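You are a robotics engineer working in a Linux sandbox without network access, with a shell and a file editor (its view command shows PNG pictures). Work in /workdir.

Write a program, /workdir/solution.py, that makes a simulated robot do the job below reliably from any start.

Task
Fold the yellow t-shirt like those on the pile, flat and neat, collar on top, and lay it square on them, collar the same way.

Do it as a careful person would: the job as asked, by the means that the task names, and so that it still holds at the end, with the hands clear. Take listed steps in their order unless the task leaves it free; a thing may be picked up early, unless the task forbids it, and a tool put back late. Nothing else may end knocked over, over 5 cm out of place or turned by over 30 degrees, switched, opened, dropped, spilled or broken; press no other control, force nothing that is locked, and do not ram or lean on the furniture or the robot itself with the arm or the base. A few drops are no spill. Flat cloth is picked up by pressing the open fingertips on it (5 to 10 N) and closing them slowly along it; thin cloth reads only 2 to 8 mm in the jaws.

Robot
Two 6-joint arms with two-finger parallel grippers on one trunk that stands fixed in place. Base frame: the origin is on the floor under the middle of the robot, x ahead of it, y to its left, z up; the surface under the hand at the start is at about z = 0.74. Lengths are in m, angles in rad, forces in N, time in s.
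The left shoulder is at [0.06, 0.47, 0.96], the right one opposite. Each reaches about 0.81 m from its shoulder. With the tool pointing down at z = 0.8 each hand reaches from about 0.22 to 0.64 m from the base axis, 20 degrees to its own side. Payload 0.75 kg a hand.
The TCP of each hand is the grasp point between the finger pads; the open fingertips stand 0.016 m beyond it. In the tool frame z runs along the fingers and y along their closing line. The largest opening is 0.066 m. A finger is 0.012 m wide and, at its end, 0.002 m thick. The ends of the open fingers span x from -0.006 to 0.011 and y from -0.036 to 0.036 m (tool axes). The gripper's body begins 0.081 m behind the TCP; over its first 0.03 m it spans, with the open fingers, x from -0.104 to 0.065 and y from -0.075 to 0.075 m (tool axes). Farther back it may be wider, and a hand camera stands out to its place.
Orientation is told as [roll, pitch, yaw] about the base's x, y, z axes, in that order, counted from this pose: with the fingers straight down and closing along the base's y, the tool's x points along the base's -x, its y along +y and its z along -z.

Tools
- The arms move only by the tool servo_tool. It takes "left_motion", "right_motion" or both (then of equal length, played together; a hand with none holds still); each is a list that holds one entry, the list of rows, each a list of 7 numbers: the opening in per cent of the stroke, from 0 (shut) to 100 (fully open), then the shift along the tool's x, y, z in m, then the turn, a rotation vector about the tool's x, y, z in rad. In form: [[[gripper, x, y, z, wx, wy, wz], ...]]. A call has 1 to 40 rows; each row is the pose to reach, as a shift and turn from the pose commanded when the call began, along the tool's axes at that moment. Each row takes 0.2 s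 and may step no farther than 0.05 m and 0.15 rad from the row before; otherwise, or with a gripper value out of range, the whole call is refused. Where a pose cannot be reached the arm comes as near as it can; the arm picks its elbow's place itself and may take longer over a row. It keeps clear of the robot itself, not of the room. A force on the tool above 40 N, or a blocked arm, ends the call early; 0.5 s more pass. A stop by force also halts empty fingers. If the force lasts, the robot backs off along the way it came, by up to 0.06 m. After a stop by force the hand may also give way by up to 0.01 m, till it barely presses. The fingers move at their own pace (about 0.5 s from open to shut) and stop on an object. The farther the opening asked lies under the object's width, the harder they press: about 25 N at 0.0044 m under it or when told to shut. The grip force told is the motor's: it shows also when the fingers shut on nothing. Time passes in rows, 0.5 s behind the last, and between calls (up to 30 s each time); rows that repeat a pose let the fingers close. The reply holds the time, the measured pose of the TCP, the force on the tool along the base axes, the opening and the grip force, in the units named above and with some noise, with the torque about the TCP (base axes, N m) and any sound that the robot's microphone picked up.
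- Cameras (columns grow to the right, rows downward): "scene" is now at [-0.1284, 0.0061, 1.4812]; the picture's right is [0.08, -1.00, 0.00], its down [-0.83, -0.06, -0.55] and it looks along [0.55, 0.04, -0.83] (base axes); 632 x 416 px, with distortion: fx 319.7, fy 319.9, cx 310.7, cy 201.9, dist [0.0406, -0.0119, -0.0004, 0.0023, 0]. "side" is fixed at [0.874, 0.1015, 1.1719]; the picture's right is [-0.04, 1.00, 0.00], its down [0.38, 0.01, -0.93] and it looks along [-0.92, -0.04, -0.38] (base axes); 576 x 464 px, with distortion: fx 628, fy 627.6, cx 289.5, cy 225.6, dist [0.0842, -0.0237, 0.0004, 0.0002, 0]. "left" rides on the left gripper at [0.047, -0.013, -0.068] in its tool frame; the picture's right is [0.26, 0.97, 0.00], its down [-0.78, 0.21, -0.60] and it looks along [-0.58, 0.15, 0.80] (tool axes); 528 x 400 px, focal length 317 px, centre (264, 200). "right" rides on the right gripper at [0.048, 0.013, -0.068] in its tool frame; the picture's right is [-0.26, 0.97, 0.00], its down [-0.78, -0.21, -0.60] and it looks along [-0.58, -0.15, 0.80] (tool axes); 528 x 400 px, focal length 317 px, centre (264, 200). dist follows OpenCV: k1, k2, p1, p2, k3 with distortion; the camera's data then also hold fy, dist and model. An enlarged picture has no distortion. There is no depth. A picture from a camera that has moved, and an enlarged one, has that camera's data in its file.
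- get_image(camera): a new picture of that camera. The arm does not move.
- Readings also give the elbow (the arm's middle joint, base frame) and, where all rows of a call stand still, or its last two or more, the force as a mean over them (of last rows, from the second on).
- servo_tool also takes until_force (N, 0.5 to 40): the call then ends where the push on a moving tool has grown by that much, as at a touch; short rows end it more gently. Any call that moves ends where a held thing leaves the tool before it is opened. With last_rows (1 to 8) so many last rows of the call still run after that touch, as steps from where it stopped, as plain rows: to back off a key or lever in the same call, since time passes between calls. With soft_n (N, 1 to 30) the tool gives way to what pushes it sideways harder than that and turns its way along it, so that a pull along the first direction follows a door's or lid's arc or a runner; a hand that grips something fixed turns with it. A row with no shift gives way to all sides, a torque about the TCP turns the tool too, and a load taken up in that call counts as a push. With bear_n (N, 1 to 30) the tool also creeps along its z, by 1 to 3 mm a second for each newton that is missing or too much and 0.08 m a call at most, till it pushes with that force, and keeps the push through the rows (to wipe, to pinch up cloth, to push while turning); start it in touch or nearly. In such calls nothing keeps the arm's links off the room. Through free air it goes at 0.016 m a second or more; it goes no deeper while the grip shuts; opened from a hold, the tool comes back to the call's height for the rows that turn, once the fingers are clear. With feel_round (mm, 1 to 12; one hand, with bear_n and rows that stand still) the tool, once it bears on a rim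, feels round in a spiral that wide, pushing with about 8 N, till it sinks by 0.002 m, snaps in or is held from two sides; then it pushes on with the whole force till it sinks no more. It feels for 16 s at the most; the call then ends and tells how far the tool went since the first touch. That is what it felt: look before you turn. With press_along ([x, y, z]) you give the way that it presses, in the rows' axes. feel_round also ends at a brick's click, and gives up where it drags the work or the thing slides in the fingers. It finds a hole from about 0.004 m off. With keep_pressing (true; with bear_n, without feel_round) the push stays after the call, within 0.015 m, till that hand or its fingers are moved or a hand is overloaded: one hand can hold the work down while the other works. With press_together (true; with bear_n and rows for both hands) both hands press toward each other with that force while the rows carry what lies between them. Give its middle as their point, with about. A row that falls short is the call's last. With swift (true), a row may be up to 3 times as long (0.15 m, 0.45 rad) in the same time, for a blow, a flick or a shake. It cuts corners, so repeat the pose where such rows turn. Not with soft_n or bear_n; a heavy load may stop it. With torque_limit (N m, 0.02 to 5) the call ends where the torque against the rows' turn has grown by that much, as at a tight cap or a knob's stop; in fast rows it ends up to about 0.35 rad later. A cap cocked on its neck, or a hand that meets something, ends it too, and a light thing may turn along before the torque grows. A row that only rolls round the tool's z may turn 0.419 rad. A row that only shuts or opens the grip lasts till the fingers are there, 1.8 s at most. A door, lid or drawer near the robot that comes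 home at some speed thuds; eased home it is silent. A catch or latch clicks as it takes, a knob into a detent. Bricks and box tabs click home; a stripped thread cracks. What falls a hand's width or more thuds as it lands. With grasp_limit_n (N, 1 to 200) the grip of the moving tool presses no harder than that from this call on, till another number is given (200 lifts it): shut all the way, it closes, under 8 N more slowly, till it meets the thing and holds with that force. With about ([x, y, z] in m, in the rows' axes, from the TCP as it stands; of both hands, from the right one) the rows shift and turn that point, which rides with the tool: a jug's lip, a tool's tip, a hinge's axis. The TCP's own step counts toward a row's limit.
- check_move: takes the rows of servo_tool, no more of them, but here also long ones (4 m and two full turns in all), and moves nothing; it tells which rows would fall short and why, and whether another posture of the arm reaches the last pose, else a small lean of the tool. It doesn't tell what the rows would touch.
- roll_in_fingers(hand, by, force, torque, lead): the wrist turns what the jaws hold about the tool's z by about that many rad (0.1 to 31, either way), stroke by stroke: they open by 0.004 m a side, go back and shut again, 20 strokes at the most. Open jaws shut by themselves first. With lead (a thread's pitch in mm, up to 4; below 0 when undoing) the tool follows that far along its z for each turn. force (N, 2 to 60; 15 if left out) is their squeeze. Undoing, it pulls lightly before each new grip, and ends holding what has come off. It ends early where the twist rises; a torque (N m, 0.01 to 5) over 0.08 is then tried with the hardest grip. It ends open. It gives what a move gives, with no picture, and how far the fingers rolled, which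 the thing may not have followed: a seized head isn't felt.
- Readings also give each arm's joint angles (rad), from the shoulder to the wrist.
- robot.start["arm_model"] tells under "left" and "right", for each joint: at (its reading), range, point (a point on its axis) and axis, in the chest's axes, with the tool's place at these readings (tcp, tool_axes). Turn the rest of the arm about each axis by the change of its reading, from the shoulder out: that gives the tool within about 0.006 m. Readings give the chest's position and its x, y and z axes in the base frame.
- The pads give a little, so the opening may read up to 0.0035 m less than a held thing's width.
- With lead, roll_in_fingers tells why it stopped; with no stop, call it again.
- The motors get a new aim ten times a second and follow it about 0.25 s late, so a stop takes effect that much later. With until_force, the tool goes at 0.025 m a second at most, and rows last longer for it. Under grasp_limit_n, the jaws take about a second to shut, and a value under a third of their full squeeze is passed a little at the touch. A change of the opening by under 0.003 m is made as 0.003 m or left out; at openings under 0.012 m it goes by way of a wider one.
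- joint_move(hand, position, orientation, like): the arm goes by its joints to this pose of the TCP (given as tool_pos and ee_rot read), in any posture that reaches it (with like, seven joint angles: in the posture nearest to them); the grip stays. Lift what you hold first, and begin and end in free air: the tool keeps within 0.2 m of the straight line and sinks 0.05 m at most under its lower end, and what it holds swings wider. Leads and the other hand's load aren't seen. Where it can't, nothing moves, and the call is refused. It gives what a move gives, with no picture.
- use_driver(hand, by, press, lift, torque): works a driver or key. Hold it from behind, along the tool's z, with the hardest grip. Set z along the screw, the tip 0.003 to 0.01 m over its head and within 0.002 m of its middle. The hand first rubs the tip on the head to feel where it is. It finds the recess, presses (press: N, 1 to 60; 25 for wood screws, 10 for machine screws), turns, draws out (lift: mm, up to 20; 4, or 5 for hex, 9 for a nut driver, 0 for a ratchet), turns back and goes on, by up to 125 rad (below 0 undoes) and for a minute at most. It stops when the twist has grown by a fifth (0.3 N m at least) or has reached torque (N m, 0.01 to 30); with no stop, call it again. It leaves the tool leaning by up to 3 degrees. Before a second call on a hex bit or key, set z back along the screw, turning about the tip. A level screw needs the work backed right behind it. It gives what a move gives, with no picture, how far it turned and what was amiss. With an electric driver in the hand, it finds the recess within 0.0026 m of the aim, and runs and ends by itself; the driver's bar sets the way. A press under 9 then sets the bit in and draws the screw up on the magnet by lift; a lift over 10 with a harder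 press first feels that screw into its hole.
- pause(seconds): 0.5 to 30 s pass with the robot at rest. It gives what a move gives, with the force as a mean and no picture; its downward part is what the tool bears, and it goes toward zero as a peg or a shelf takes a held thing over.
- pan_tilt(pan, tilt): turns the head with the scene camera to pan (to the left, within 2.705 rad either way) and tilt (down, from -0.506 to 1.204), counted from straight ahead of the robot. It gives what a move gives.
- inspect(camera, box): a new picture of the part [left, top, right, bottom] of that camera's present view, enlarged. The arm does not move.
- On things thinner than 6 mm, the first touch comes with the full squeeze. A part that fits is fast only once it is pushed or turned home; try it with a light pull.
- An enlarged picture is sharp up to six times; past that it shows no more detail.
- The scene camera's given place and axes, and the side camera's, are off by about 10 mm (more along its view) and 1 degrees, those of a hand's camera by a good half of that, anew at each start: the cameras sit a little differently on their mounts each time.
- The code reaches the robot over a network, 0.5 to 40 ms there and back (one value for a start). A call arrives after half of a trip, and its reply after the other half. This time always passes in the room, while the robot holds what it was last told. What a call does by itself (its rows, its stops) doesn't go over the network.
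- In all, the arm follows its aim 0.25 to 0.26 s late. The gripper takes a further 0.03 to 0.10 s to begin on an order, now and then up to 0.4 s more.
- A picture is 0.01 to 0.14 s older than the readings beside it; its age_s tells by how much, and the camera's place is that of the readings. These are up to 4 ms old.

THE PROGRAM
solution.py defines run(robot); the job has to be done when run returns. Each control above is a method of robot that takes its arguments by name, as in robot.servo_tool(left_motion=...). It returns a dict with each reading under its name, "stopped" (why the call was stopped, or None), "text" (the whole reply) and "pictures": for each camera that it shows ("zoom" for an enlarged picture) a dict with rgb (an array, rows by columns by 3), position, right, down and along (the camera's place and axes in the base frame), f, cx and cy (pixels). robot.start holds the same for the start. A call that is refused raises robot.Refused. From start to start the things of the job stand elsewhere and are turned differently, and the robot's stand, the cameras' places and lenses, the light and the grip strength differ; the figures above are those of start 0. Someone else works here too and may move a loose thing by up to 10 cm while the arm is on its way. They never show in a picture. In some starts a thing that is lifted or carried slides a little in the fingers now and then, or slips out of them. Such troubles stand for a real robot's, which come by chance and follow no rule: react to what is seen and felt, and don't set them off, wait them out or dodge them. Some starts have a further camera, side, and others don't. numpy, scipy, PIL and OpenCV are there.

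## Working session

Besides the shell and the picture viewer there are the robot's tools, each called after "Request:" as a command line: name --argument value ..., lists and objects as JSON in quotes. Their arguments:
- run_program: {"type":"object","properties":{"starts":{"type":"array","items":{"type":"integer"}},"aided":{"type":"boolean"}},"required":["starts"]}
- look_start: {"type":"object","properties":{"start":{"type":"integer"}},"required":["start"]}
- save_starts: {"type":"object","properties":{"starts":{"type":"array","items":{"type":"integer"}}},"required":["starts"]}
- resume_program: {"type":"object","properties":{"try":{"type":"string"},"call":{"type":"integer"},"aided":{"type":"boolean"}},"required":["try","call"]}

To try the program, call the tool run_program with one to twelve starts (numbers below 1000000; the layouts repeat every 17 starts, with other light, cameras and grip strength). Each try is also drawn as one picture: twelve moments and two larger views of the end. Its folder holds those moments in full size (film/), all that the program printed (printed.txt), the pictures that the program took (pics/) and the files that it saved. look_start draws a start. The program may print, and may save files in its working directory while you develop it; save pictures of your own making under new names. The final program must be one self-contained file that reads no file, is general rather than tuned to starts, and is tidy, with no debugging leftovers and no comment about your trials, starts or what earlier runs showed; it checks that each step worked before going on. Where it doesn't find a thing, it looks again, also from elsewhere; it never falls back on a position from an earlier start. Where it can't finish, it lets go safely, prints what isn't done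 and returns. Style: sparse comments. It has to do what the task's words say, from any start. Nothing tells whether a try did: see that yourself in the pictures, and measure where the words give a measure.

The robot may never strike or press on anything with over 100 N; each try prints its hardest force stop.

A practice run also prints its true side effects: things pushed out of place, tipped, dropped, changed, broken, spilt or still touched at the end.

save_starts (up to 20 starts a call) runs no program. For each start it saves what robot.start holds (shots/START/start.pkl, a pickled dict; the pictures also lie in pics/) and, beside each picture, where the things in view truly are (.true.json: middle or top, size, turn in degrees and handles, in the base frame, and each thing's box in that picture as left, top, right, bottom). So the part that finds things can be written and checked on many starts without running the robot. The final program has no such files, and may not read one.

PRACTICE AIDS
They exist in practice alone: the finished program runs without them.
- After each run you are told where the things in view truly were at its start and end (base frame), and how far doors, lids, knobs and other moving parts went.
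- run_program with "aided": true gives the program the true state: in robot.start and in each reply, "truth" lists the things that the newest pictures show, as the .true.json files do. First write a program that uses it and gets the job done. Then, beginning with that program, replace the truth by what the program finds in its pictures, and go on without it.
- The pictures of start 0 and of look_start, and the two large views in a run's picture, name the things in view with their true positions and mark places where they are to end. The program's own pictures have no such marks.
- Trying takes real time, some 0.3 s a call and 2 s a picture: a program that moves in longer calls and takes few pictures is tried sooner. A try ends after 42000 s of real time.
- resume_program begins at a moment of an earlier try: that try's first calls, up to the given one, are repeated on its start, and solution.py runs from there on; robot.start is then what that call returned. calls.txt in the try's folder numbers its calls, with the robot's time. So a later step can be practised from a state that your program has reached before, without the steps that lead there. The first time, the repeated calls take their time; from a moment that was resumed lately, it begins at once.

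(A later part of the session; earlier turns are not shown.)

```bash
cd /workdir/dev; cat e1.py; cat see.py
```

```text
import time, json
CENTRES={0: [0.356, 0.144], 1: [0.31, 0.058], 2: [0.432, 0.026], 3: [0.407, 0.064], 4: [0.335, 0.037], 5: [0.369, -0.013], 6: [0.37, 0.004], 7: [0.435, 0.064], 8: [0.367, -0.008], 9: [0.437, 0.112], 10: [0.408, 0.106], 11: [0.479, 0.067], 12: [0.42, 0.076], 13: [0.43, 0.149], 14: [0.363, 0.149], 15: [0.389, 0.153], 16: [0.478, 0.121]}
def layout(robot):
    c=shirt(robot.start)['centre']
    return min(CENTRES,key=lambda s:np.hypot(CENTRES[s][0]-c[0],CENTRES[s][1]-c[1]))
def shirt(r):
    return next((t for t in r.get('truth',[]) if 'own_corners' in t),None)
def st(a,tag='',hands=HANDS):
    r=a.r; print('%s t=%.1f real=%.0f'%(tag,r['t'],time.time()-T0),r['stopped'] or '',[l for l in r['text'].split('\n') if l.split(':')[0] not in r or 'sound' in l] or '')
    for h in hands: print('    ',h[0],r[h+'_tool_pos'],'err',((a.pos(h)-a.aim(h)[0])*1000).round().astype(int),'rerr %.2f'%Rot.from_matrix(a.pose(h)[1].T@a.aim(h)[1]).magnitude(),'F',r[h+'_force'],'w',r[h+'_width'],r[h+'_finger_force'])
def tr(r):
    t=shirt(r)
    if t: print('     truth',t['own_corners'],'neck',t['neck'],'open',t['lies_open'],'top',t['top_z'],[(q['centre'][:2],q['yaw']) for q in r['truth'] if 'folded' in q['name']])
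    return t
def snap(robot,*cams):
    for c in cams: r=robot.get_image(camera=c) if isinstance(c,str) else robot.inspect(camera='scene',box=c)
    return tr(r)
T0=time.time()
import pickle,sys,builtins
LOG=open('log.txt','w',buffering=1)
def log(*a): builtins.print(*a,file=LOG)
_st,_tr=st,tr
def _redir(f):
    def g(*a,**k):
        so=sys.stdout; sys.stdout=LOG
        try: return f(*a,**k)
        finally: sys.stdout=so
    return g
st,tr=_redir(_st),_redir(_tr)
N=[0]
def shot(job,tag):
    N[0]+=1; r=job.robot.inspect(camera='scene',box=[150,40,560,330]); tr(r)
    cv2.imwrite('v%02d_%s.jpg'%(N[0],tag),r['pictures']['zoom']['rgb'][:,:,::-1])
    if 'side' in job.robot.start.get('pictures',{}):
        cv2.imwrite('w%02d_%s.jpg'%(N[0],tag),job.robot.get_image(camera='side')['pictures']['side']['rgb'][:,:,::-1])
    log('v%02d_%s'%(N[0],tag))
def keep(job,view,tag,marks=()):
    N[0]+=1; name='v%02d_%s'%(N[0],tag)
    R=job.robot.check_move(left_motion=[[[50,0,0,0,0,0,0]]]); T=tr(R)
    cv2.imwrite(name+'_raw.png',view.im[:,:,::-1].astype(np.uint8))
    json.dump({'truth':T,'all':R.get('truth'),'marks':[list(map(float,m)) for m in marks],'fix':job.eyes.fix.tolist()},open(name+'.json','w'))
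    log(name,'area %.4f'%view.area)
    return T
def hand_shot(job,h,tag):
    N[0]+=1
    cv2.imwrite('h%02d_%s_%s.jpg'%(N[0],tag,h),job.robot.get_image(camera=h)['pictures'][h]['rgb'][:,:,::-1])

def close(job, tag, hands=HANDS):
    N[0] += 1
    mid = np.mean([job.arms.pos(h) for h in hands], 0)
    cam = job.eyes.zoom([mid + A(0.12, 0.2, 0.03), mid + A(-0.16, -0.18, -0.06)], 4)
    cv2.imwrite('z%02d_%s.jpg' % (N[0], tag), cam['rgb'][:, :, ::-1])


FINGERTIP = A(0.005, 0, 0.0145)
RES, X_TOP, Y_LEFT, ROWS, COLS = 0.002, 0.95, 0.75, 400, 760


def to_xy(px):
    px = np.asarray(px, float)
    return np.stack([X_TOP - px[..., 1] * RES, Y_LEFT - px[..., 0] * RES], -1)


def to_px(xy):
    xy = np.asarray(xy, float)
    return np.stack([(Y_LEFT - xy[..., 1]) / RES, (X_TOP - xy[..., 0]) / RES], -1)


def lift(xy, z):
    xy = np.asarray(xy, float)
    return np.concatenate([xy[..., :2], np.full(xy.shape[:-1] + (1,), float(z))], -1)


GRID = to_xy(np.stack(np.meshgrid(np.arange(COLS), np.arange(ROWS)), -1))


def disc(r):
    return cv2.getStructuringElement(cv2.MORPH_ELLIPSE, (2 * r + 1, 2 * r + 1))


def opened(mask, r):
    return cv2.morphologyEx(mask.astype(np.uint8), cv2.MORPH_OPEN, disc(r)) > 0


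def near_to(mask, r):
    return cv2.dilate(mask.astype(np.uint8), disc(r)) > 0


def top_view(cam, z):
    uv = project(cam, lift(GRID, z)).astype(np.float32)
    return cv2.remap(cam['rgb'], uv[..., 0], uv[..., 1], cv2.INTER_LINEAR).astype(np.float32)


def colours(im):
    """Masks of what is warm-coloured, yellow and green in a picture."""
    r, g, b = np.moveaxis(cv2.GaussianBlur(im, (0, 0), 0.8) + 1, -1, 0)
    chroma = 3 * ((r + g) / 2 - b) / (r + g + b)
    lit = r + g + b > 70
    warm = lit & (chroma > 0.33)
    return warm, warm & (chroma > 0.47) & (g > 0.64 * r) & (g < 1.01 * r), warm & (g > 1.04 * r)


def leaf_in(im, cloth):
    """Mask of the green leaf that is printed on the yellow shirt's front."""
    r, g, _ = np.moveaxis(cv2.GaussianBlur(im, (0, 0), 0.8) + 1, -1, 0)
    cloth = cloth & colours(im)[0]
    return opened(cloth & (g / r > np.median((g / r)[cloth]) + 0.12) & (r < 0.85 * np.median(r[cloth])), 1) if cloth.any() else cloth


def paleness(im):
    """High on white cloth and low on the blue table, even where that shines."""
    return 1.5 * im[..., 0] - 0.5 * im[..., 2]


def biggest(mask, weight=None):
    n, lab = cv2.connectedComponents(mask.astype(np.uint8))
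    score = np.bincount(lab.ravel(), (mask if weight is None else weight & mask).ravel(), n)
    return (lab == score.argmax()) & mask


def filled(mask, most=1500):
    n, lab, stats, _ = cv2.connectedComponentsWithStats((~mask).astype(np.uint8), connectivity=4)
    return mask | (stats[:, 4] < most)[lab]


def hull(mask):
    return cv2.fillConvexPoly(np.zeros(mask.shape, np.uint8), cv2.convexHull(cv2.findNonZero(mask.astype(np.uint8))), 1) > 0


def outline(mask):
    return to_xy(max(cv2.findContours(mask.astype(np.uint8), cv2.RETR_EXTERNAL, cv2.CHAIN_APPROX_NONE)[0], key=len)[:, 0])


def sample(img, xy):
    q = np.round(to_px(xy)).astype(int)
    return img[np.clip(q[..., 1], 0, ROWS - 1), np.clip(q[..., 0], 0, COLS - 1)]


def darkness(rgb):
    v = cv2.GaussianBlur(rgb.astype(np.float32), (0, 0), 1.0).max(2)
    return v / np.percentile(v, 60)


def fingertip(cam, wide, p, R):
    """Pixel of the shut fingers' tip, where it is dark in this picture and was not in the wide one without the hand."""
    pixels = np.stack(np.meshgrid(*(np.arange(n) for n in cam['rgb'].shape[1::-1])), -1)
    before = cv2.remap(wide['rgb'], project(wide, wide['position'] + rays(cam, pixels)).astype(np.float32), None, cv2.INTER_LINEAR)
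    unclear = near_to(darkness(before) < 0.72, 5)
    lab = cv2.connectedComponents(opened((darkness(cam['rgb']) < 0.62) & ~unclear, 2).astype(np.uint8))[1]
    u, w = project(cam, p - 0.06 * R[:, 2]).astype(int)
    near = lab[max(w - 60, 0):max(w + 60, 1), max(u - 60, 0):max(u + 60, 1)]
    if not near.any():
        return None
    finger = lab == np.bincount(near[near > 0]).argmax()
    along = pixels @ unit(project(cam, p) - project(cam, p - 0.05 * R[:, 2]))
    tip = finger & (along > along[finger].max() - 2)
    return None if (near_to(tip, 4) & unclear).any() else pixels[tip].mean(0)


def reaches(h, xy):
    return (np.linalg.norm(xy - shoulder(h)[:2], axis=-1) < 0.675) & (xy[..., 0] > 0.215)


class View:
    """The table seen from above, with the yellow shirt picked out."""

    def __init__(self, im, table):
        self.im = im  #D
        warm, self.yellow, green = colours(im)
        near = cv2.morphologyEx((self.yellow & table).astype(np.uint8), cv2.MORPH_OPEN, disc(2))
        near = cv2.morphologyEx(near, cv2.MORPH_CLOSE, disc(30)) | cv2.dilate(near, disc(3))
        cloth = warm & table & ((near > 0) | ~green)
        self.mask = filled(biggest(cv2.morphologyEx(cloth.astype(np.uint8), cv2.MORPH_OPEN, disc(1)) > 0, self.yellow))
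        self.area = self.mask.sum() * RES ** 2
        self.found = self.area > 0.004
        if self.found:
            self.points = GRID[self.mask]
            self.centre = self.points.mean(0)
            self.edge = outline(self.mask)
            slope = sample(np.dstack(np.gradient(cv2.GaussianBlur(self.mask.astype(np.float32), (0, 0), 3))), self.edge)
            self.normal = slope / (np.linalg.norm(slope, axis=1, keepdims=True) + 1e-9)
            self.depth = cv2.distanceTransform(self.mask.astype(np.uint8), cv2.DIST_L2, 5) * RES
            self.leaf = leaf_in(im, self.depth > 0.02)

    def hold(self, h, xy, inset=0.014, yaw=None, half=0.0):
        """The nearest point that the hand reaches, inset inside the outline, with cloth under both fingertips."""
        side = half * way((yaw or 0.0) + np.pi / 2)
        room = np.minimum(sample(self.depth, self.points + side), sample(self.depth, self.points - side))
        lack = np.maximum(inset - self.depth[self.mask], 0) + np.maximum(0.004 - room, 0)
        return self.points[np.argmin(np.linalg.norm(self.points - xy, axis=1) + 30 * lack + 9 * ~reaches(h, self.points))]

    def outward(self, xy):
        near = np.linalg.norm(self.points - xy, axis=1)
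        return unit(xy - self.points[near < near.min() + 0.05].mean(0))

    def farthest(self, xy):
        return self.edge[np.linalg.norm(self.edge - xy, axis=1).argmax()]

    def nearest(self, xy):
        return self.edge[np.linalg.norm(self.edge - xy, axis=1).argmin()]

    def tips(self):
        """Corners of the outline as (sharpness, point, outward direction), sharpest first."""
        cover = cv2.filter2D(self.mask.astype(np.float32), -1, disc(20) / np.float32(disc(20).sum()))
        sharp = 0.5 - sample(cover, self.edge)
        out = []
        for i in np.argsort(-sharp):
            p = self.edge[i]
            if sharp[i] < 0.07:
                break
            if all(np.linalg.norm(p - q[1]) > 0.035 for q in out):
                out.append((sharp[i], p, unit(p - self.points[np.linalg.norm(self.points - p, axis=1) < 0.04].mean(0))))
        return out


class Eyes:
    def __init__(self, robot):
        self.robot = robot
        self.fix = np.zeros(6)
        self.table = np.ones((ROWS, COLS), bool)
        self.left_edge = Y_LEFT
        self.face(0.0)

    def face(self, pan):
        self.robot.pan_tilt(pan=pan, tilt=0.87)
        self.wide = self.robot.get_image(camera='scene')['pictures']['scene']

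    def seek(self, find, name):
        """What find() sees, from straight ahead or else with the head turned to either side."""
        thing = find()
        for pan in (-0.45, 0.45, 0.0):
            if thing.found:
                break
            self.face(pan)
            thing = find()
            if thing.found and pan:
                self.face(0.0)
        if not thing.found:
            raise Setback('the %s is not in sight' % name)
        return thing

    def fixed(self, cam, fix=None):
        fix = self.fix if fix is None else fix
        return {**cam, 'position': cam['position'] + fix[:3], **{k: turn(fix[3:6]) @ cam[k] for k in ('right', 'down', 'along')}}

    def whole(self):
        self.wide = self.robot.get_image(camera='scene')['pictures']['scene']
        return self.fixed(self.wide)

    def zoom(self, pts, margin=12):
        """Enlarged picture that takes in these points of space."""
        uv = project(self.fixed(self.wide), pts)
        h, w = self.wide['rgb'].shape[:2]
        lo, hi = np.maximum(uv.min(0) - margin, 0), np.minimum(uv.max(0) + margin, (w, h))
        return self.robot.inspect(camera='scene', box=[int(v) for v in (*lo, *hi)])['pictures']['zoom']

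    def find_table(self):
        im = top_view(self.whole(), TABLE)
        ground = np.median(im[(GRID[..., 0] > 0.3) & (GRID[..., 0] < 0.8) & (abs(GRID[..., 1]) < 0.5)], 0)
        like = np.linalg.norm(im / (im.sum(2, keepdims=True) + 1) - ground / ground.sum(), axis=2) < 0.045
        like = biggest(cv2.morphologyEx((like & (im.sum(2) > 0.5 * ground.sum())).astype(np.uint8), cv2.MORPH_OPEN, disc(5)) > 0)
        self.table = near_to(hull(like), 3)
        band = like & (GRID[..., 0] > 0.3) & (GRID[..., 0] < 0.7)
        self.left_edge = float(np.median([GRID[r, band[r], 1].max() for r in np.nonzero(band.any(1))[0]]))

    def calibrate(self, seen, upright):
        """Fits the camera's mounting error to sightings (hand, pose, picture, pixel); gives the errors of each arm's zeros.

        In the upright poses (hand, pose) the readings are known to be nearly right."""
        def zeros(x):
            return {'left': x[6:11], 'right': x[11:]}

        def misfit(x):
            tips = [p + R @ FINGERTIP + misreading(h, p, R, zeros(x)[h])[0] for h, (p, R), _, _ in seen]
            miss = [(on_plane(self.fixed(cam, x), px, tip[2]) - tip)[:2] for (_, _, cam, px), tip in zip(seen, tips)]
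            drift = [misreading(h, *pose, zeros(x)[h])[0] for h, pose in upright]
            return np.r_[np.ravel(miss) / 0.002, np.ravel(drift) / 0.006, x / spread]

        spread = np.r_[[0.012] * 3, [0.02] * 3, [0.03, 0.02, 0.03, 0.07, 0.04] * 2]
        x = least_squares(misfit, np.zeros(16), loss='soft_l1', x_scale=0.01).x
        log('calibration', len(seen), (2 * np.linalg.norm(misfit(x)[:2 * len(seen)].reshape(-1, 2), axis=1)).round(), (x[:6] * 1000).round(), np.degrees(x[6:]).round(1))  #D
        self.fix = x[:6]
        return zeros(x)

    def shirt(self, z):
        view = View(top_view(self.whole(), z), self.table)
        if view.found:
            view = View(top_view(self.fixed(self.zoom(lift(view.edge, z), 16)), z), self.table)
        return view

    def over_table(self, z):
        """Where things of this height are seen against the table."""
        eye = self.fixed(self.wide)['position']
        behind = eye[:2] + (GRID - eye[:2]) * (eye[2] - TABLE) / (eye[2] - z)
        return sample(~near_to(~self.table, 8), behind) & (GRID[..., 0] > 0.205) & (GRID[..., 0] < 0.85)

    def pile(self, glance=False):
        """The pile in a new, enlarged picture, or at a glance in the last one."""
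        z = PILE_TOP - 0.007
        table = self.over_table(z)
        pile = Pile(top_view(self.fixed(self.wide) if glance else self.whole(), z), table)
        if pile.found and not glance:
            closer = Pile(top_view(self.fixed(self.zoom(lift(pile.frame(BOX * pile.size), z), 16)), z), table)
            pile = closer if closer.found else pile
        return pile

    def has_moved(self, frame):
        """Whether the pile has left this frame since the last picture."""
        before = paleness(top_view(self.fixed(self.wide), PILE_TOP))
        now = paleness(top_view(self.whole(), PILE_TOP))
        gap = gap_to(frame, GRID)
        light = 0.6 * np.median(before[gap < 0]) + 0.4 * np.median(before[self.table])
        return opened((now > light) & ~near_to(before > light, 3) & (gap < 0.1), 2).sum() > 150
```

```bash
cd /workdir/dev; cat shape.py; cat act.py
```

```text
# Half the outline of the shirt lying flat: along it from the back of the neck, and across it.
HALF = A([0, 0], [0.013, 0.053], [-0.033, 0.137], [-0.104, 0.249], [-0.188, 0.195], [-0.175, 0.16], [-0.415, 0.158])
CUFF, HEM = HALF[3], HALF[6]
SHAPE = np.vstack([HALF, HALF[:0:-1] * (1, -1)])
FOLDED = A(0.229, 0.189)
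BOX = A([0.5, 0.5], [-0.5, 0.5], [-0.5, -0.5], [0.5, -0.5])


def traced(corners, gap=0.012):
    """Points along a polygon that runs anticlockwise, and their outward normals."""
    points, normals = [], []
    for a, b in zip(corners, np.roll(corners, -1, 0)):
        n = max(1, round(np.linalg.norm(b - a) / gap))
        points += [a + (b - a) * (k + 0.5) / n for k in range(n)]
        normals += [unit(A(b[1] - a[1], a[0] - b[0]))] * n
    return np.array(points), np.array(normals)


RIM, RIM_OUT = traced(SHAPE)
TOP, BOTTOM = RIM[:, 0] > -0.24, RIM[:, 0] < -0.29
SHOULDERS = (RIM[:, 0] > -0.065) & (abs(RIM[:, 1]) < 0.185)
YOKE = (RIM[:, 0] > -0.04) & (abs(RIM[:, 1]) < 0.11)


def spin(angle):
    return A([np.cos(angle), -np.sin(angle)], [np.sin(angle), np.cos(angle)])


class Frame:
    """A place and direction on the table."""

    def __init__(self, origin, angle):
        self.origin, self.angle = np.asarray(origin, float), float(wrap(angle))

    def __call__(self, local):
        return self.origin + np.asarray(local, float) @ spin(self.angle).T

    def local(self, xy):
        return (np.asarray(xy, float) - self.origin) @ spin(self.angle)


class Match:
    """The pose in which a part of the flat shirt's outline best fits the outline that is seen."""

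    def __init__(self, view, part, guess=None):
        self.view = view
        self.tree = cKDTree(np.c_[view.edge, 0.02 * view.normal])
        guesses = [Frame(guess(A(u, 0)), guess.angle) for u in (0, -0.01, -0.02)] if guess else self.guesses(part)
        self.frame = max((self.refined(f, part) for f in guesses), key=lambda f: self.near(f)[0][part].sum())
        self.fit = self.near(self.frame)[0]
        self.score = self.fit[part].mean()

    def guesses(self, part):
        found, view = [], self.view
        edge, normal = view.edge[::3], view.normal[::3]
        for angle in np.arange(0, 2 * np.pi, 0.1):
            i, j = np.nonzero(RIM_OUT[part] @ spin(angle).T @ normal.T > 0.93)
            cell = np.floor((edge[j] - (RIM[part] @ spin(angle).T)[i] - view.centre) / 0.008 + 80).astype(int).clip(0, 159)
            votes = cv2.GaussianBlur(np.bincount(cell @ (160, 1), minlength=160 * 160).reshape(160, 160).astype(np.float32), (0, 0), 1)
            found.append((votes.max(), Frame(view.centre + (np.array(divmod(votes.argmax(), 160)) - 79.5) * 0.008, angle)))
        return [frame for _, frame in sorted(found, key=lambda f: -f[0])[:14]]

    def near(self, frame):
        gap, j = self.tree.query(np.c_[frame(RIM), 0.02 * RIM_OUT @ spin(frame.angle).T])
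        return np.exp(-(gap / 0.014) ** 4), self.view.edge[j]

    def refined(self, frame, part):
        for _ in range(8):
            weight, seen = self.near(frame)
            weight = np.sqrt(weight * part)
            miss = ((frame.local(seen) - RIM) * RIM_OUT).sum(1)
            rate = np.c_[RIM_OUT, RIM[:, 0] * RIM_OUT[:, 1] - RIM[:, 1] * RIM_OUT[:, 0]] * weight[:, None]
            move = np.linalg.solve(rate.T @ rate + np.diag([0.3, 0.3, 0.01]), rate.T @ (miss * weight))
            frame = Frame(frame(move[:2]), frame.angle + move[2])
        return frame


def rectangle(mask, about=None):
    """Frame and size of the rectangle that an area fills; it points along the longer side, or nearest to about."""
    points = GRID[mask]
    angles = np.arange(-np.pi / 2, np.pi / 2, 0.01) if about is None else about + np.arange(-0.75, 0.75, 0.01)
    spans = np.array([np.diff(np.percentile(points[::3] @ spin(a), (2, 98), axis=0), axis=0)[0] for a in angles])
    angle = angles[np.argmin(spans.prod(1) + (about is None) * (spans[:, 0] < spans[:, 1]))]
    lo, hi = np.percentile(points @ spin(angle), (0.2, 99.8), axis=0)
    return Frame(spin(angle) @ (lo + hi) / 2, angle), hi - lo + 2 * RES


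def gap_to(frame, xy):
    """How far points lie outside the pile with this frame; inside it is below zero."""
    out = abs(frame.local(xy)) - FOLDED / 2
    return np.linalg.norm(np.maximum(out, 0), axis=-1) + np.minimum(out.max(-1), 0)


def reach_out(view, frame, side, station, band=0.01):
    """How far the cloth reaches to one side (1 or -1) of the frame's axis at a station along it."""
    u, v = frame.local(view.edge).T
    return (side * v)[abs(u - station) < band].max(initial=0)


class Pile:
    """The top shirt of the pile: its frame points from its middle to its collar."""

    def __init__(self, im, table):
        pale, plain = paleness(im), table & ~colours(im)[0]
        ground = np.median(pale[plain])
        core = biggest(opened(plain & (pale > 0.45 * ground + 0.55 * np.percentile(pale[plain], 99)), 4))
        self.found = core.sum() * RES ** 2 > 0.012
        if self.found:
            white = np.median(im[core], 0)
            mask = hull(biggest(opened(plain & (pale > 0.45 * ground + 0.55 * paleness(white)), 1), core))
            self.frame, self.size = rectangle(mask)
            picture = self.frame.local(GRID[opened(mask & (im[..., 2] * white[0] < 0.82 * im[..., 0] * white[2]), 2)])
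            self.found = len(picture) > 100 and (abs(self.size - FOLDED) < 0.035).all()
            log('   pile size', self.size.round(3), len(picture))  #D
        if self.found and picture[:, 0].mean() > 0:
            self.frame = Frame(self.frame.origin, self.frame.angle + np.pi)


class Bundle:
    """The folded shirt: its frame points from its middle to its collar, roughly toward the angle about."""

    def __init__(self, view, about):
        self.mask = biggest(view.mask & hull(biggest(opened(view.yellow & view.mask, 2))))
        self.edge = outline(self.mask)
        self.frame, self.size = rectangle(self.mask, about)
        self.leaf = self.frame.local(GRID[view.leaf & ~near_to(~self.mask, 10)])

    def flaw(self):
        stations = np.arange(0.015 - self.size[0] / 2, self.size[0] / 2 - 0.03, 0.01)
        sides = [[reach_out(self, self.frame, s, u, 0.005) for u in stations] for s in (1, -1)]
        fill = self.mask.sum() * RES ** 2 / self.size.prod()
        log('   bundle', self.frame.origin.round(3), round(np.degrees(self.frame.angle)), self.size.round(3), 'fill', round(fill, 3), 'out', [round(max(s) - np.median(s), 3) for s in sides], 'leaf', len(self.leaf), self.leaf.mean(0).round(3) if len(self.leaf) else '')  #D
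        if (abs(self.size - FOLDED) > 0.023).any():
            return 'the folded shirt is not the size of the others'
        if fill < 0.85 or max(max(side) - np.median(side) for side in sides) > 0.014:
            return 'the folded shirt is not square'
        if len(self.leaf) < 5 or abs(self.leaf[:, 1].mean()) > 0.05:
            return 'the front does not show in the middle'


PARK = {'left': A(0.29, 0.42, 1.08), 'right': A(0.29, -0.5, 1.08)}
STROKE = 0.00066


def low_pose(h, xy, z, R):
    """Pose with the fingertips at xy and z, or as little higher as keeps the gripper clear."""
    for rise in np.arange(0, 0.1, 0.003):
        p = lift(xy, z + rise) - 0.016 * in_reach(h, lift(xy, z + rise + 0.012), R)[:, 2]
        lean = in_reach(h, p, R)
        if (p + BODY[:8] @ lean.T)[:, 2].min() > TABLE + 0.012 and platform_gap(p, lean) > -0.008:
            break
    return p, lean


def give(h, p, R):
    """How far the arm yields to an upward force, in m per N; it is stiffer where the fingers point away from it."""
    return np.linalg.norm(p[:2] - shoulder(h)[:2]) ** 2 / (250 + 280 * max(0.0, R[:2, 2] @ outward(h, p)))


def nearest_yaw(h, xy, yaw):
    """Of the two yaws that close along the same line, the one that twists the wrist less."""
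    home = heading(outward(h, xy))
    return home + (yaw - home + np.pi / 2) % np.pi - np.pi / 2


class Hands:
    """Picking up, carrying and laying down cloth."""

    def __init__(self, robot):
        self.robot = robot
        self.arms = Arms(robot)
        self.yaw = {h: 0.0 for h in HANDS}
        self.held = ()
        self.park(opening=0)
        self.eyes = Eyes(robot)

    def park(self, hands=HANDS, opening=60):
        a = self.arms
        for step in (0.12, 0.06, 0.03):
            rise = {}
            for h in hands:
                p, R = a.aim(h)
                rise[h] = (lift(p[:2] - np.clip(0.04 - slack(h, p, R), 0, 0.04) * outward(h, p), max(p[2], 0.87)),)
            if a.go([{**rise, 'step': step / 2}, {h: (PARK[h], tool(), opening) for h in hands}], step=step, swift=True):
                if not any(a.astray(h) for h in hands):
                    return
            st(a, 'PARK STOP')  #D
            a.sent.update({h: a.reading(h) for h in hands if a.astray(h)})

    def calibrate(self):
        """Watches the fingertips in upright and tilted poses, to learn the errors of the camera and of the joints."""
        a, eyes, seen = self.arms, self.eyes, []
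        stops = [{h: (A(x, SIDE[h] * y), tool()) for h in HANDS} for x, y in ((0.3, 0.4), (0.58, 0.4), (0.33, 0.14), (0.57, 0.2))]
        upright = [(h, (lift(xy, 0.8), R)) for stop in stops for h, (xy, R) in stop.items()]
        stops += [{h: (A(x, SIDE[h] * 0.09), edge_tool(h, 0.0, 1.0, SIDE[h] * roll)) for h in HANDS} for x, roll in ((0.64, 2.0), (0.47, 1.4))]
        stops += [{h: (A(0.4, SIDE[h] * 0.3), tool(0.0, A(-0.45, 0))) for h in HANDS}]
        for stop in stops:
            a.go({h: (*low_pose(h, xy, 0.875, R), 0) for h, (xy, R) in stop.items()}, step=0.08, swift=True)
            a.go({h: (a.aim(h)[0] - 0.015 * UP,) for h in HANDS})
            for h in HANDS:
                p, R = a.reading(h)
                cam = eyes.zoom([p + A(0, 0.1, -0.06), p + A(0, -0.1, -0.06), p + 0.12 * UP])
                px, tip = fingertip(cam, eyes.wide, p, R), p + R @ FINGERTIP
                if px is not None and np.linalg.norm(on_plane(cam, px, tip[2]) - tip) < 0.085:
                    seen.append((h, (p, R), cam, px))
        a.zeros = eyes.calibrate(seen, upright)
        self.park()
        eyes.find_table()

    def tip(self, h):
        p, R = self.arms.pose(h)
        return (p + 0.016 * R[:, 2])[:2]

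    def tip_height(self, h):
        p, R = self.arms.pose(h)
        return p[2] + 0.016 * R[2, 2]

    def lag(self, h):
        return (self.arms.pos(h) - self.arms.aim(h)[0]).clip(-0.02, 0.02)

    def empty(self, h):
        return self.arms.r[h + '_width'] < 0.0006

    def place(self, h, xy, z, R=None):
        return low_pose(h, xy, z, tool(self.yaw[h]) if R is None else R)

    def carry(self, legs, **kw):
        a = self.arms
        if not a.go(legs, **kw):
            st(a, 'STOP')  #D
            raise Setback('a move was stopped')
        if any(self.empty(h) for h in self.held):
            st(a, 'LOST')  #D
            raise Setback('the cloth slipped')

    def touch_down(self, poses, opening, force=10.5, hover=0.04, again=False):
        """Brings the open hands down on poses (hand -> (position, rotation)); gives the positions that press with the force."""
        a = self.arms
        above = [] if again else [{h: (p + (hover + 0.07) * UP, R, opening / STROKE) for h, (p, R) in poses.items()}]
        self.carry(above + [{**{h: (p + hover * UP, R, opening / STROKE) for h, (p, R) in poses.items()}, 'step': 0.04}], step=0.1, swift=True)
        soft = {h: give(h, *poses[h]) for h in poses}
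        aim = {h: p - self.lag(h) * (1, 1, 0) - 0.8 * force * soft[h] * UP for h, (p, R) in poses.items()}
        for _ in range(6):
            self.carry({h: (aim[h],) for h in poses}, step=0.025)
            st(a, 'down', poses)  #D
            felt = {h: a.r[h + '_force'][2] for h in poses}
            for h in poses:
                aim[h] = aim[h] - (max(force - felt[h], -10) * soft[h] + 0.003 * (felt[h] < 4.5)) * UP
            if min(felt.values()) > max(force - 3.5, 5.0):
                break
        return aim

    def pinch(self, holds, toward, opening=0.036, hover=0.04, rise=0.04, ground=TABLE):
        """holds: hand -> (point, yaw). Presses the open fingertips on the cloth there and shuts them.

        A hand that comes up empty tries again a little nearer to the point toward."""
        a = self.arms
        for attempt in range(3):
            poses = {h: pinch_pose(h, xy, yaw, ground) for h, (xy, yaw) in holds.items()}
            for h, (p, R) in poses.items():
                home = heading(outward(h, p))
                self.yaw[h] = home + wrap(heading([R[1, 1], -R[0, 1]]) - home)
            aim = self.touch_down(poses, opening, 10.5 + 1.5 * attempt, hover, attempt > 0)
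            top = {h: lift(aim[h], a.pos(h)[2] + rise + 0.01) for h in poses}
            a.go([{h: (aim[h],) for h in poses}] + [{h: (aim[h] + 0.0012 * k * UP, None, 0) for h in poses} for k in (-1, 0, -1, 0, 1)] +
                 [{h: (top[h],) for h in poses}])
            st(a, 'shut', poses)  #D
            self.held = tuple(h for h in HANDS if (h in self.held or h in poses) and not self.empty(h))
            holds = {h: (xy + 0.007 * unit(toward - xy), yaw) for h, (xy, yaw) in holds.items() if self.empty(h)}
            if not holds:
                return
        raise Setback('the fingers came up empty')

    def nip(self, holds, opening, tilt, thick):
        """holds: hand -> (point on an edge, level direction into the cloth). Gives the thinner hold.

        One finger pins the cloth while the other sweeps the edge, with all its layers, up against it."""
        a, poses, across = self.arms, {}, {}
        for h, (xy, inward) in holds.items():
            foot = lift(xy - 0.009 * inward, TABLE)
            R = in_reach(h, foot + lift(0.6 * opening * inward, 0.02), tool(heading(inward) + SIDE[h] * np.pi / 2, tilt * inward))
            across[h] = R[:, 1] * np.sign(R[:2, 1] @ inward)
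            poses[h] = foot + (opening / 2 + 0.002) * across[h] - 0.016 * R[:, 2], R
        aim = self.touch_down(poses, opening, 8.5, 0.045)
        legs = [{h: (aim[h],) for h in poses}]
        for width in np.linspace(opening, 0, 8)[1:]:
            rise = max(0.0, thick - width)
            legs.append({h: (aim[h] + (opening - width) / 2 * across[h] * (1, 1, -1) + rise * (across[h][2] + 0.5) * UP, None, width / STROKE)
                         for h in poses})
        legs += [{h: (legs[-1][h][0] + z * UP,) for h in poses} for z in (0.0012, 0.0024, 0.0036, 0.025)]
        self.carry(legs)
        self.held = tuple(poses)
        st(a, 'nipped', poses)  #D
        return min(a.r[h + '_width'] for h in poses)

    def unclasp(self):
        """Opens the upper fingers and draws the lower ones out from under the cloth."""
        a, self.held = self.arms, ()
        wide, clear = {}, {}
        for h in HANDS:
            p, R = a.aim(h)
            wide[h] = (p + 0.016 * R[:, 1] * np.sign(R[2, 1]), None, 55)
            clear[h] = (wide[h][0] - 0.05 * lift(unit(R[:2, 2]), 0) + 0.008 * UP,)
        a.go([{**wide, 'rows': 3}, {**clear, 'rows': 3}, {h: (clear[h][0] + 0.04 * UP,) for h in HANDS}])
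        self.park()

    def unnip(self):
        """Opens both hands and lifts them outward off the cloth."""
        a, self.held = self.arms, ()
        legs = [{h: (a.aim(h)[0] + A(-0.3 * out, SIDE[h] * out, up), None, 45) for h in HANDS} for out, up in ((0, 0.008), (0.024, 0.025), (0.034, 0.08))]
        a.go([{**leg, 'rows': rows} for leg, rows in zip(legs, (3, 2, 1))])
        self.park()

    def let_go(self, opening=60, away=(0, 0), hands=None):
        a = self.arms
        hands = hands or self.held or HANDS
        self.held = tuple(h for h in self.held if h not in hands)
        a.go([{h: (None, None, opening) for h in hands},
              {h: (a.aim(h)[0] + lift(away, 0.04),) for h in hands}])
        self.park(hands if self.held else HANDS)

    def set_down(self, goals):
        """Brings the fingertips to goals (hand -> (point, height, rotation)), making up for the arms' lag."""
        self.carry({h: self.place(h, xy - 0.7 * self.lag(h)[:2].clip(-0.012, 0.012), z - 0.004, R) for h, (xy, z, R) in goals.items()}, step=0.02)
        for h, (xy, z, R) in goals.items(): log('   set down', h, 'off', ((self.tip(h) - xy) * 1000).round(), 'z', self.arms.pos(h)[2])  #D

    def pair(self, mid, z, span, turned=0.0):
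        across = way(turned + np.pi / 2)
        legs = {}
        for h in HANDS:
            xy = mid + SIDE[h] * span / 2 * across
            out = outward(h, xy)
            R = tool(heading(out) + np.clip(self.yaw[h] + turned - heading(out), -2.0, 2.0), max(0.0, 2.5 * (z - 1.0)) * out)
            legs[h] = self.place(h, xy, z, R) if z < 0.83 else (lift(xy, z) - 0.016 * R[:, 2], R)
        return legs

    def hold_up(self, mid, z, limit):
        """Lifts what both hands hold and draws it taut between them; gives the span."""
        line = self.tip('left') - self.tip('right')
        span = np.linalg.norm(line)
        for h in HANDS:
            self.yaw[h] -= wrap(heading(line) - np.pi / 2)
        self.carry(self.pair(mid, z, span), step=0.07, swift=True)
        while True:
            got = np.linalg.norm(self.tip('left') - self.tip('right'))
            log('   span %.3f got %.3f' % (span, got))  #D
            if span - got > 0.018 or span >= limit - 0.008:
                return got
            span = min(span + 0.035, limit)
            self.carry(self.pair(mid, z, span))


def trail(start, end, top, bottom):
    """Way down for the hand of a hanging cloth, so that the cloth lies out taut from start toward end."""
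    return [(start + s * (end - start), bottom + h * (top - bottom)) for s, h in ((0.34, 0.72), (0.66, 0.42), (0.89, 0.16), (1.0, 0.0))]
```

```bash
cd /workdir/dev; cat push.py
```

```text
RUN_UP = 0.032
FORWARD_LEAN = 0.33, 0.45, 0.16, 0.58
ANY_LEAN = FORWARD_LEAN + (0.0, -0.16)


def as_complex(xy):
    return np.asarray(xy)[..., 0] + 1j * np.asarray(xy)[..., 1]


def as_xy(z):
    return np.stack([np.real(z), np.imag(z)], -1)


class Pushes:
    """Ways to slide the pile with two fingertips on one of its sides; places and directions are complex numbers."""

    def __init__(self, leans, keep_off=()):
        self.leans = np.array(leans)
        self.keep_off = as_complex(np.reshape(keep_off, (-1, 2)))
        kinds = np.meshgrid(range(4), np.arange(0.015, 0.56, 0.015), np.arange(-3, 3.1, 0.5), np.arange(-0.16, 0.17, 0.08))
        side, length, bend, slip = (v.reshape(-1, 1) for v in kinds)
        self.normal, half = 1j ** side, FOLDED[side % 2] / 2
        aside = -0.012 * bend - half * slip
        self.twist = np.exp(1j * length * bend * np.linspace(0, 1, 7))
        steps = np.c_[0 * length, self.twist[:, 1:] + self.twist[:, :-1]] * length / 12
        self.shift = self.normal * (1 + 1j * slip) * np.cumsum(steps, 1)
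        self.touch = 0.004 - half + 1j * aside.clip(-0.042, 0.042)
        strain = (0.0007 * bend ** 2 + 0.1 * slip ** 2) * np.sqrt(length) + 0.4 * np.maximum(abs(aside) - 0.05, 0)
        self.cost = (0.008 + 0.02 * length + strain)[:, 0]

    def tracks(self, place, facing):
        """For each push from this pose: the pile's places and facings, the fingertips' places and the ways they face."""
        places, facings = place + facing * self.shift, facing * self.twist
        normals = facings * self.normal
        tips = places + normals * self.touch
        return places, facings, np.c_[tips[:, 0] - RUN_UP * normals[:, 0], tips], np.c_[normals[:, 0], normals]

    def lean(self, h, tips, normals, margin=0.0):
        """The best lean that the fingers can keep along each track, or nan where the hand cannot follow it."""
        lean, tips, normals = self.leans, tips[..., None], normals[..., None]
        wrist = abs(tips - 0.216 * np.sin(lean) * normals - (0.06 + 0.47j * SIDE[h]))
        rear = tips.real - (0.12 * np.sin(lean) + 0.075 * np.cos(lean)) * normals.real - 0.06 * abs(normals.imag)
        room = np.minimum(np.minimum(wrist - 0.19, 0.586 - 0.03 * np.maximum(lean - 0.4, 0) - wrist), rear - 0.19 - 0.015 * normals.real)
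        fine = (room > margin).all(-2)
        return np.where(fine.any(-1), lean[fine.argmax(-1)], np.nan)

    def costs(self, place, facing, margin=0.0):
        places, facings, tips, normals = self.tracks(place, facing)
        corners = places[..., None] + facings[..., None] * as_complex(BOX * FOLDED)
        room = np.minimum(corners.real - 0.19, 0.7 - abs(corners.imag)).min(-1)
        for point in self.keep_off:
            local = (point - places) / facings
            room = np.minimum(room, np.maximum(abs(local.real) - FOLDED[0] / 2, abs(local.imag) - FOLDED[1] / 2) - 0.012)
        blocked = np.maximum(np.minimum(room[:, 0], 0) - room.min(1), 0)
        able = {h: np.isfinite(self.lean(h, tips, normals, margin)) for h in HANDS}
        return self.cost + 3 * blocked + ~(able['left'] | able['right']), able['right']

    def first(self, frame, goal):
        """The first of the one or two pushes that best bring the pile to the goal: its hand and its stations."""
        aim = np.exp(1j * goal.angle)

        def miss(place, facing):
            return np.c_[as_xy(place) - goal.origin, 0.11 * np.angle(facing / aim)]

        start = as_complex(frame.origin), np.exp(1j * frame.angle)
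        places, facings, tips, normals = self.tracks(*start)
        cost, by_right = self.costs(*start)
        left = miss(places[:, -1], facings[:, -1])
        rest = np.minimum((left ** 2).sum(1) / 0.04, 0.03 + 0.2 * np.linalg.norm(left * (2, 1, 1), axis=1))
        facing = aim / self.twist[:, -1:]
        place = as_complex(goal.origin) - facing * self.shift[:, -1:]
        second = self.costs(place, facing, 0.015)[0]
        usable = second < 0.05
        if usable.sum() > 8:
            gap, j = cKDTree(miss(place[usable, 0], facing[usable, 0])).query(left, 8, distance_upper_bound=0.05)
            rest = np.minimum(rest, (gap ** 2 / 0.04 + np.r_[second[usable], 0][j]).min(1) + (abs(self.shift[:, -1]) < 0.04))
        i = np.argmin(cost + rest)
        if cost[i] > 1:
            raise Setback('no hand can push the pile')
        h = 'right' if by_right[i] else 'left'
        self.last = places[i, -1], facings[i, -1]  #D
        log('   push', h, 'side', np.angle(self.normal[i, 0], True), 'aside', self.touch[i, 0].imag.round(3), 'slip', np.angle(self.shift[i, 1] / self.normal[i, 0]).round(2), 'to', places[i, -1].round(3), np.angle(facings[i, -1], True).round(), 'cost', cost[i].round(3), rest[i].round(3), self.lean(h, tips[i], normals[i]))  #D
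        return h, as_xy(tips[i]), np.unwrap(np.angle(normals[i])), self.lean(h, tips[i], normals[i])
```

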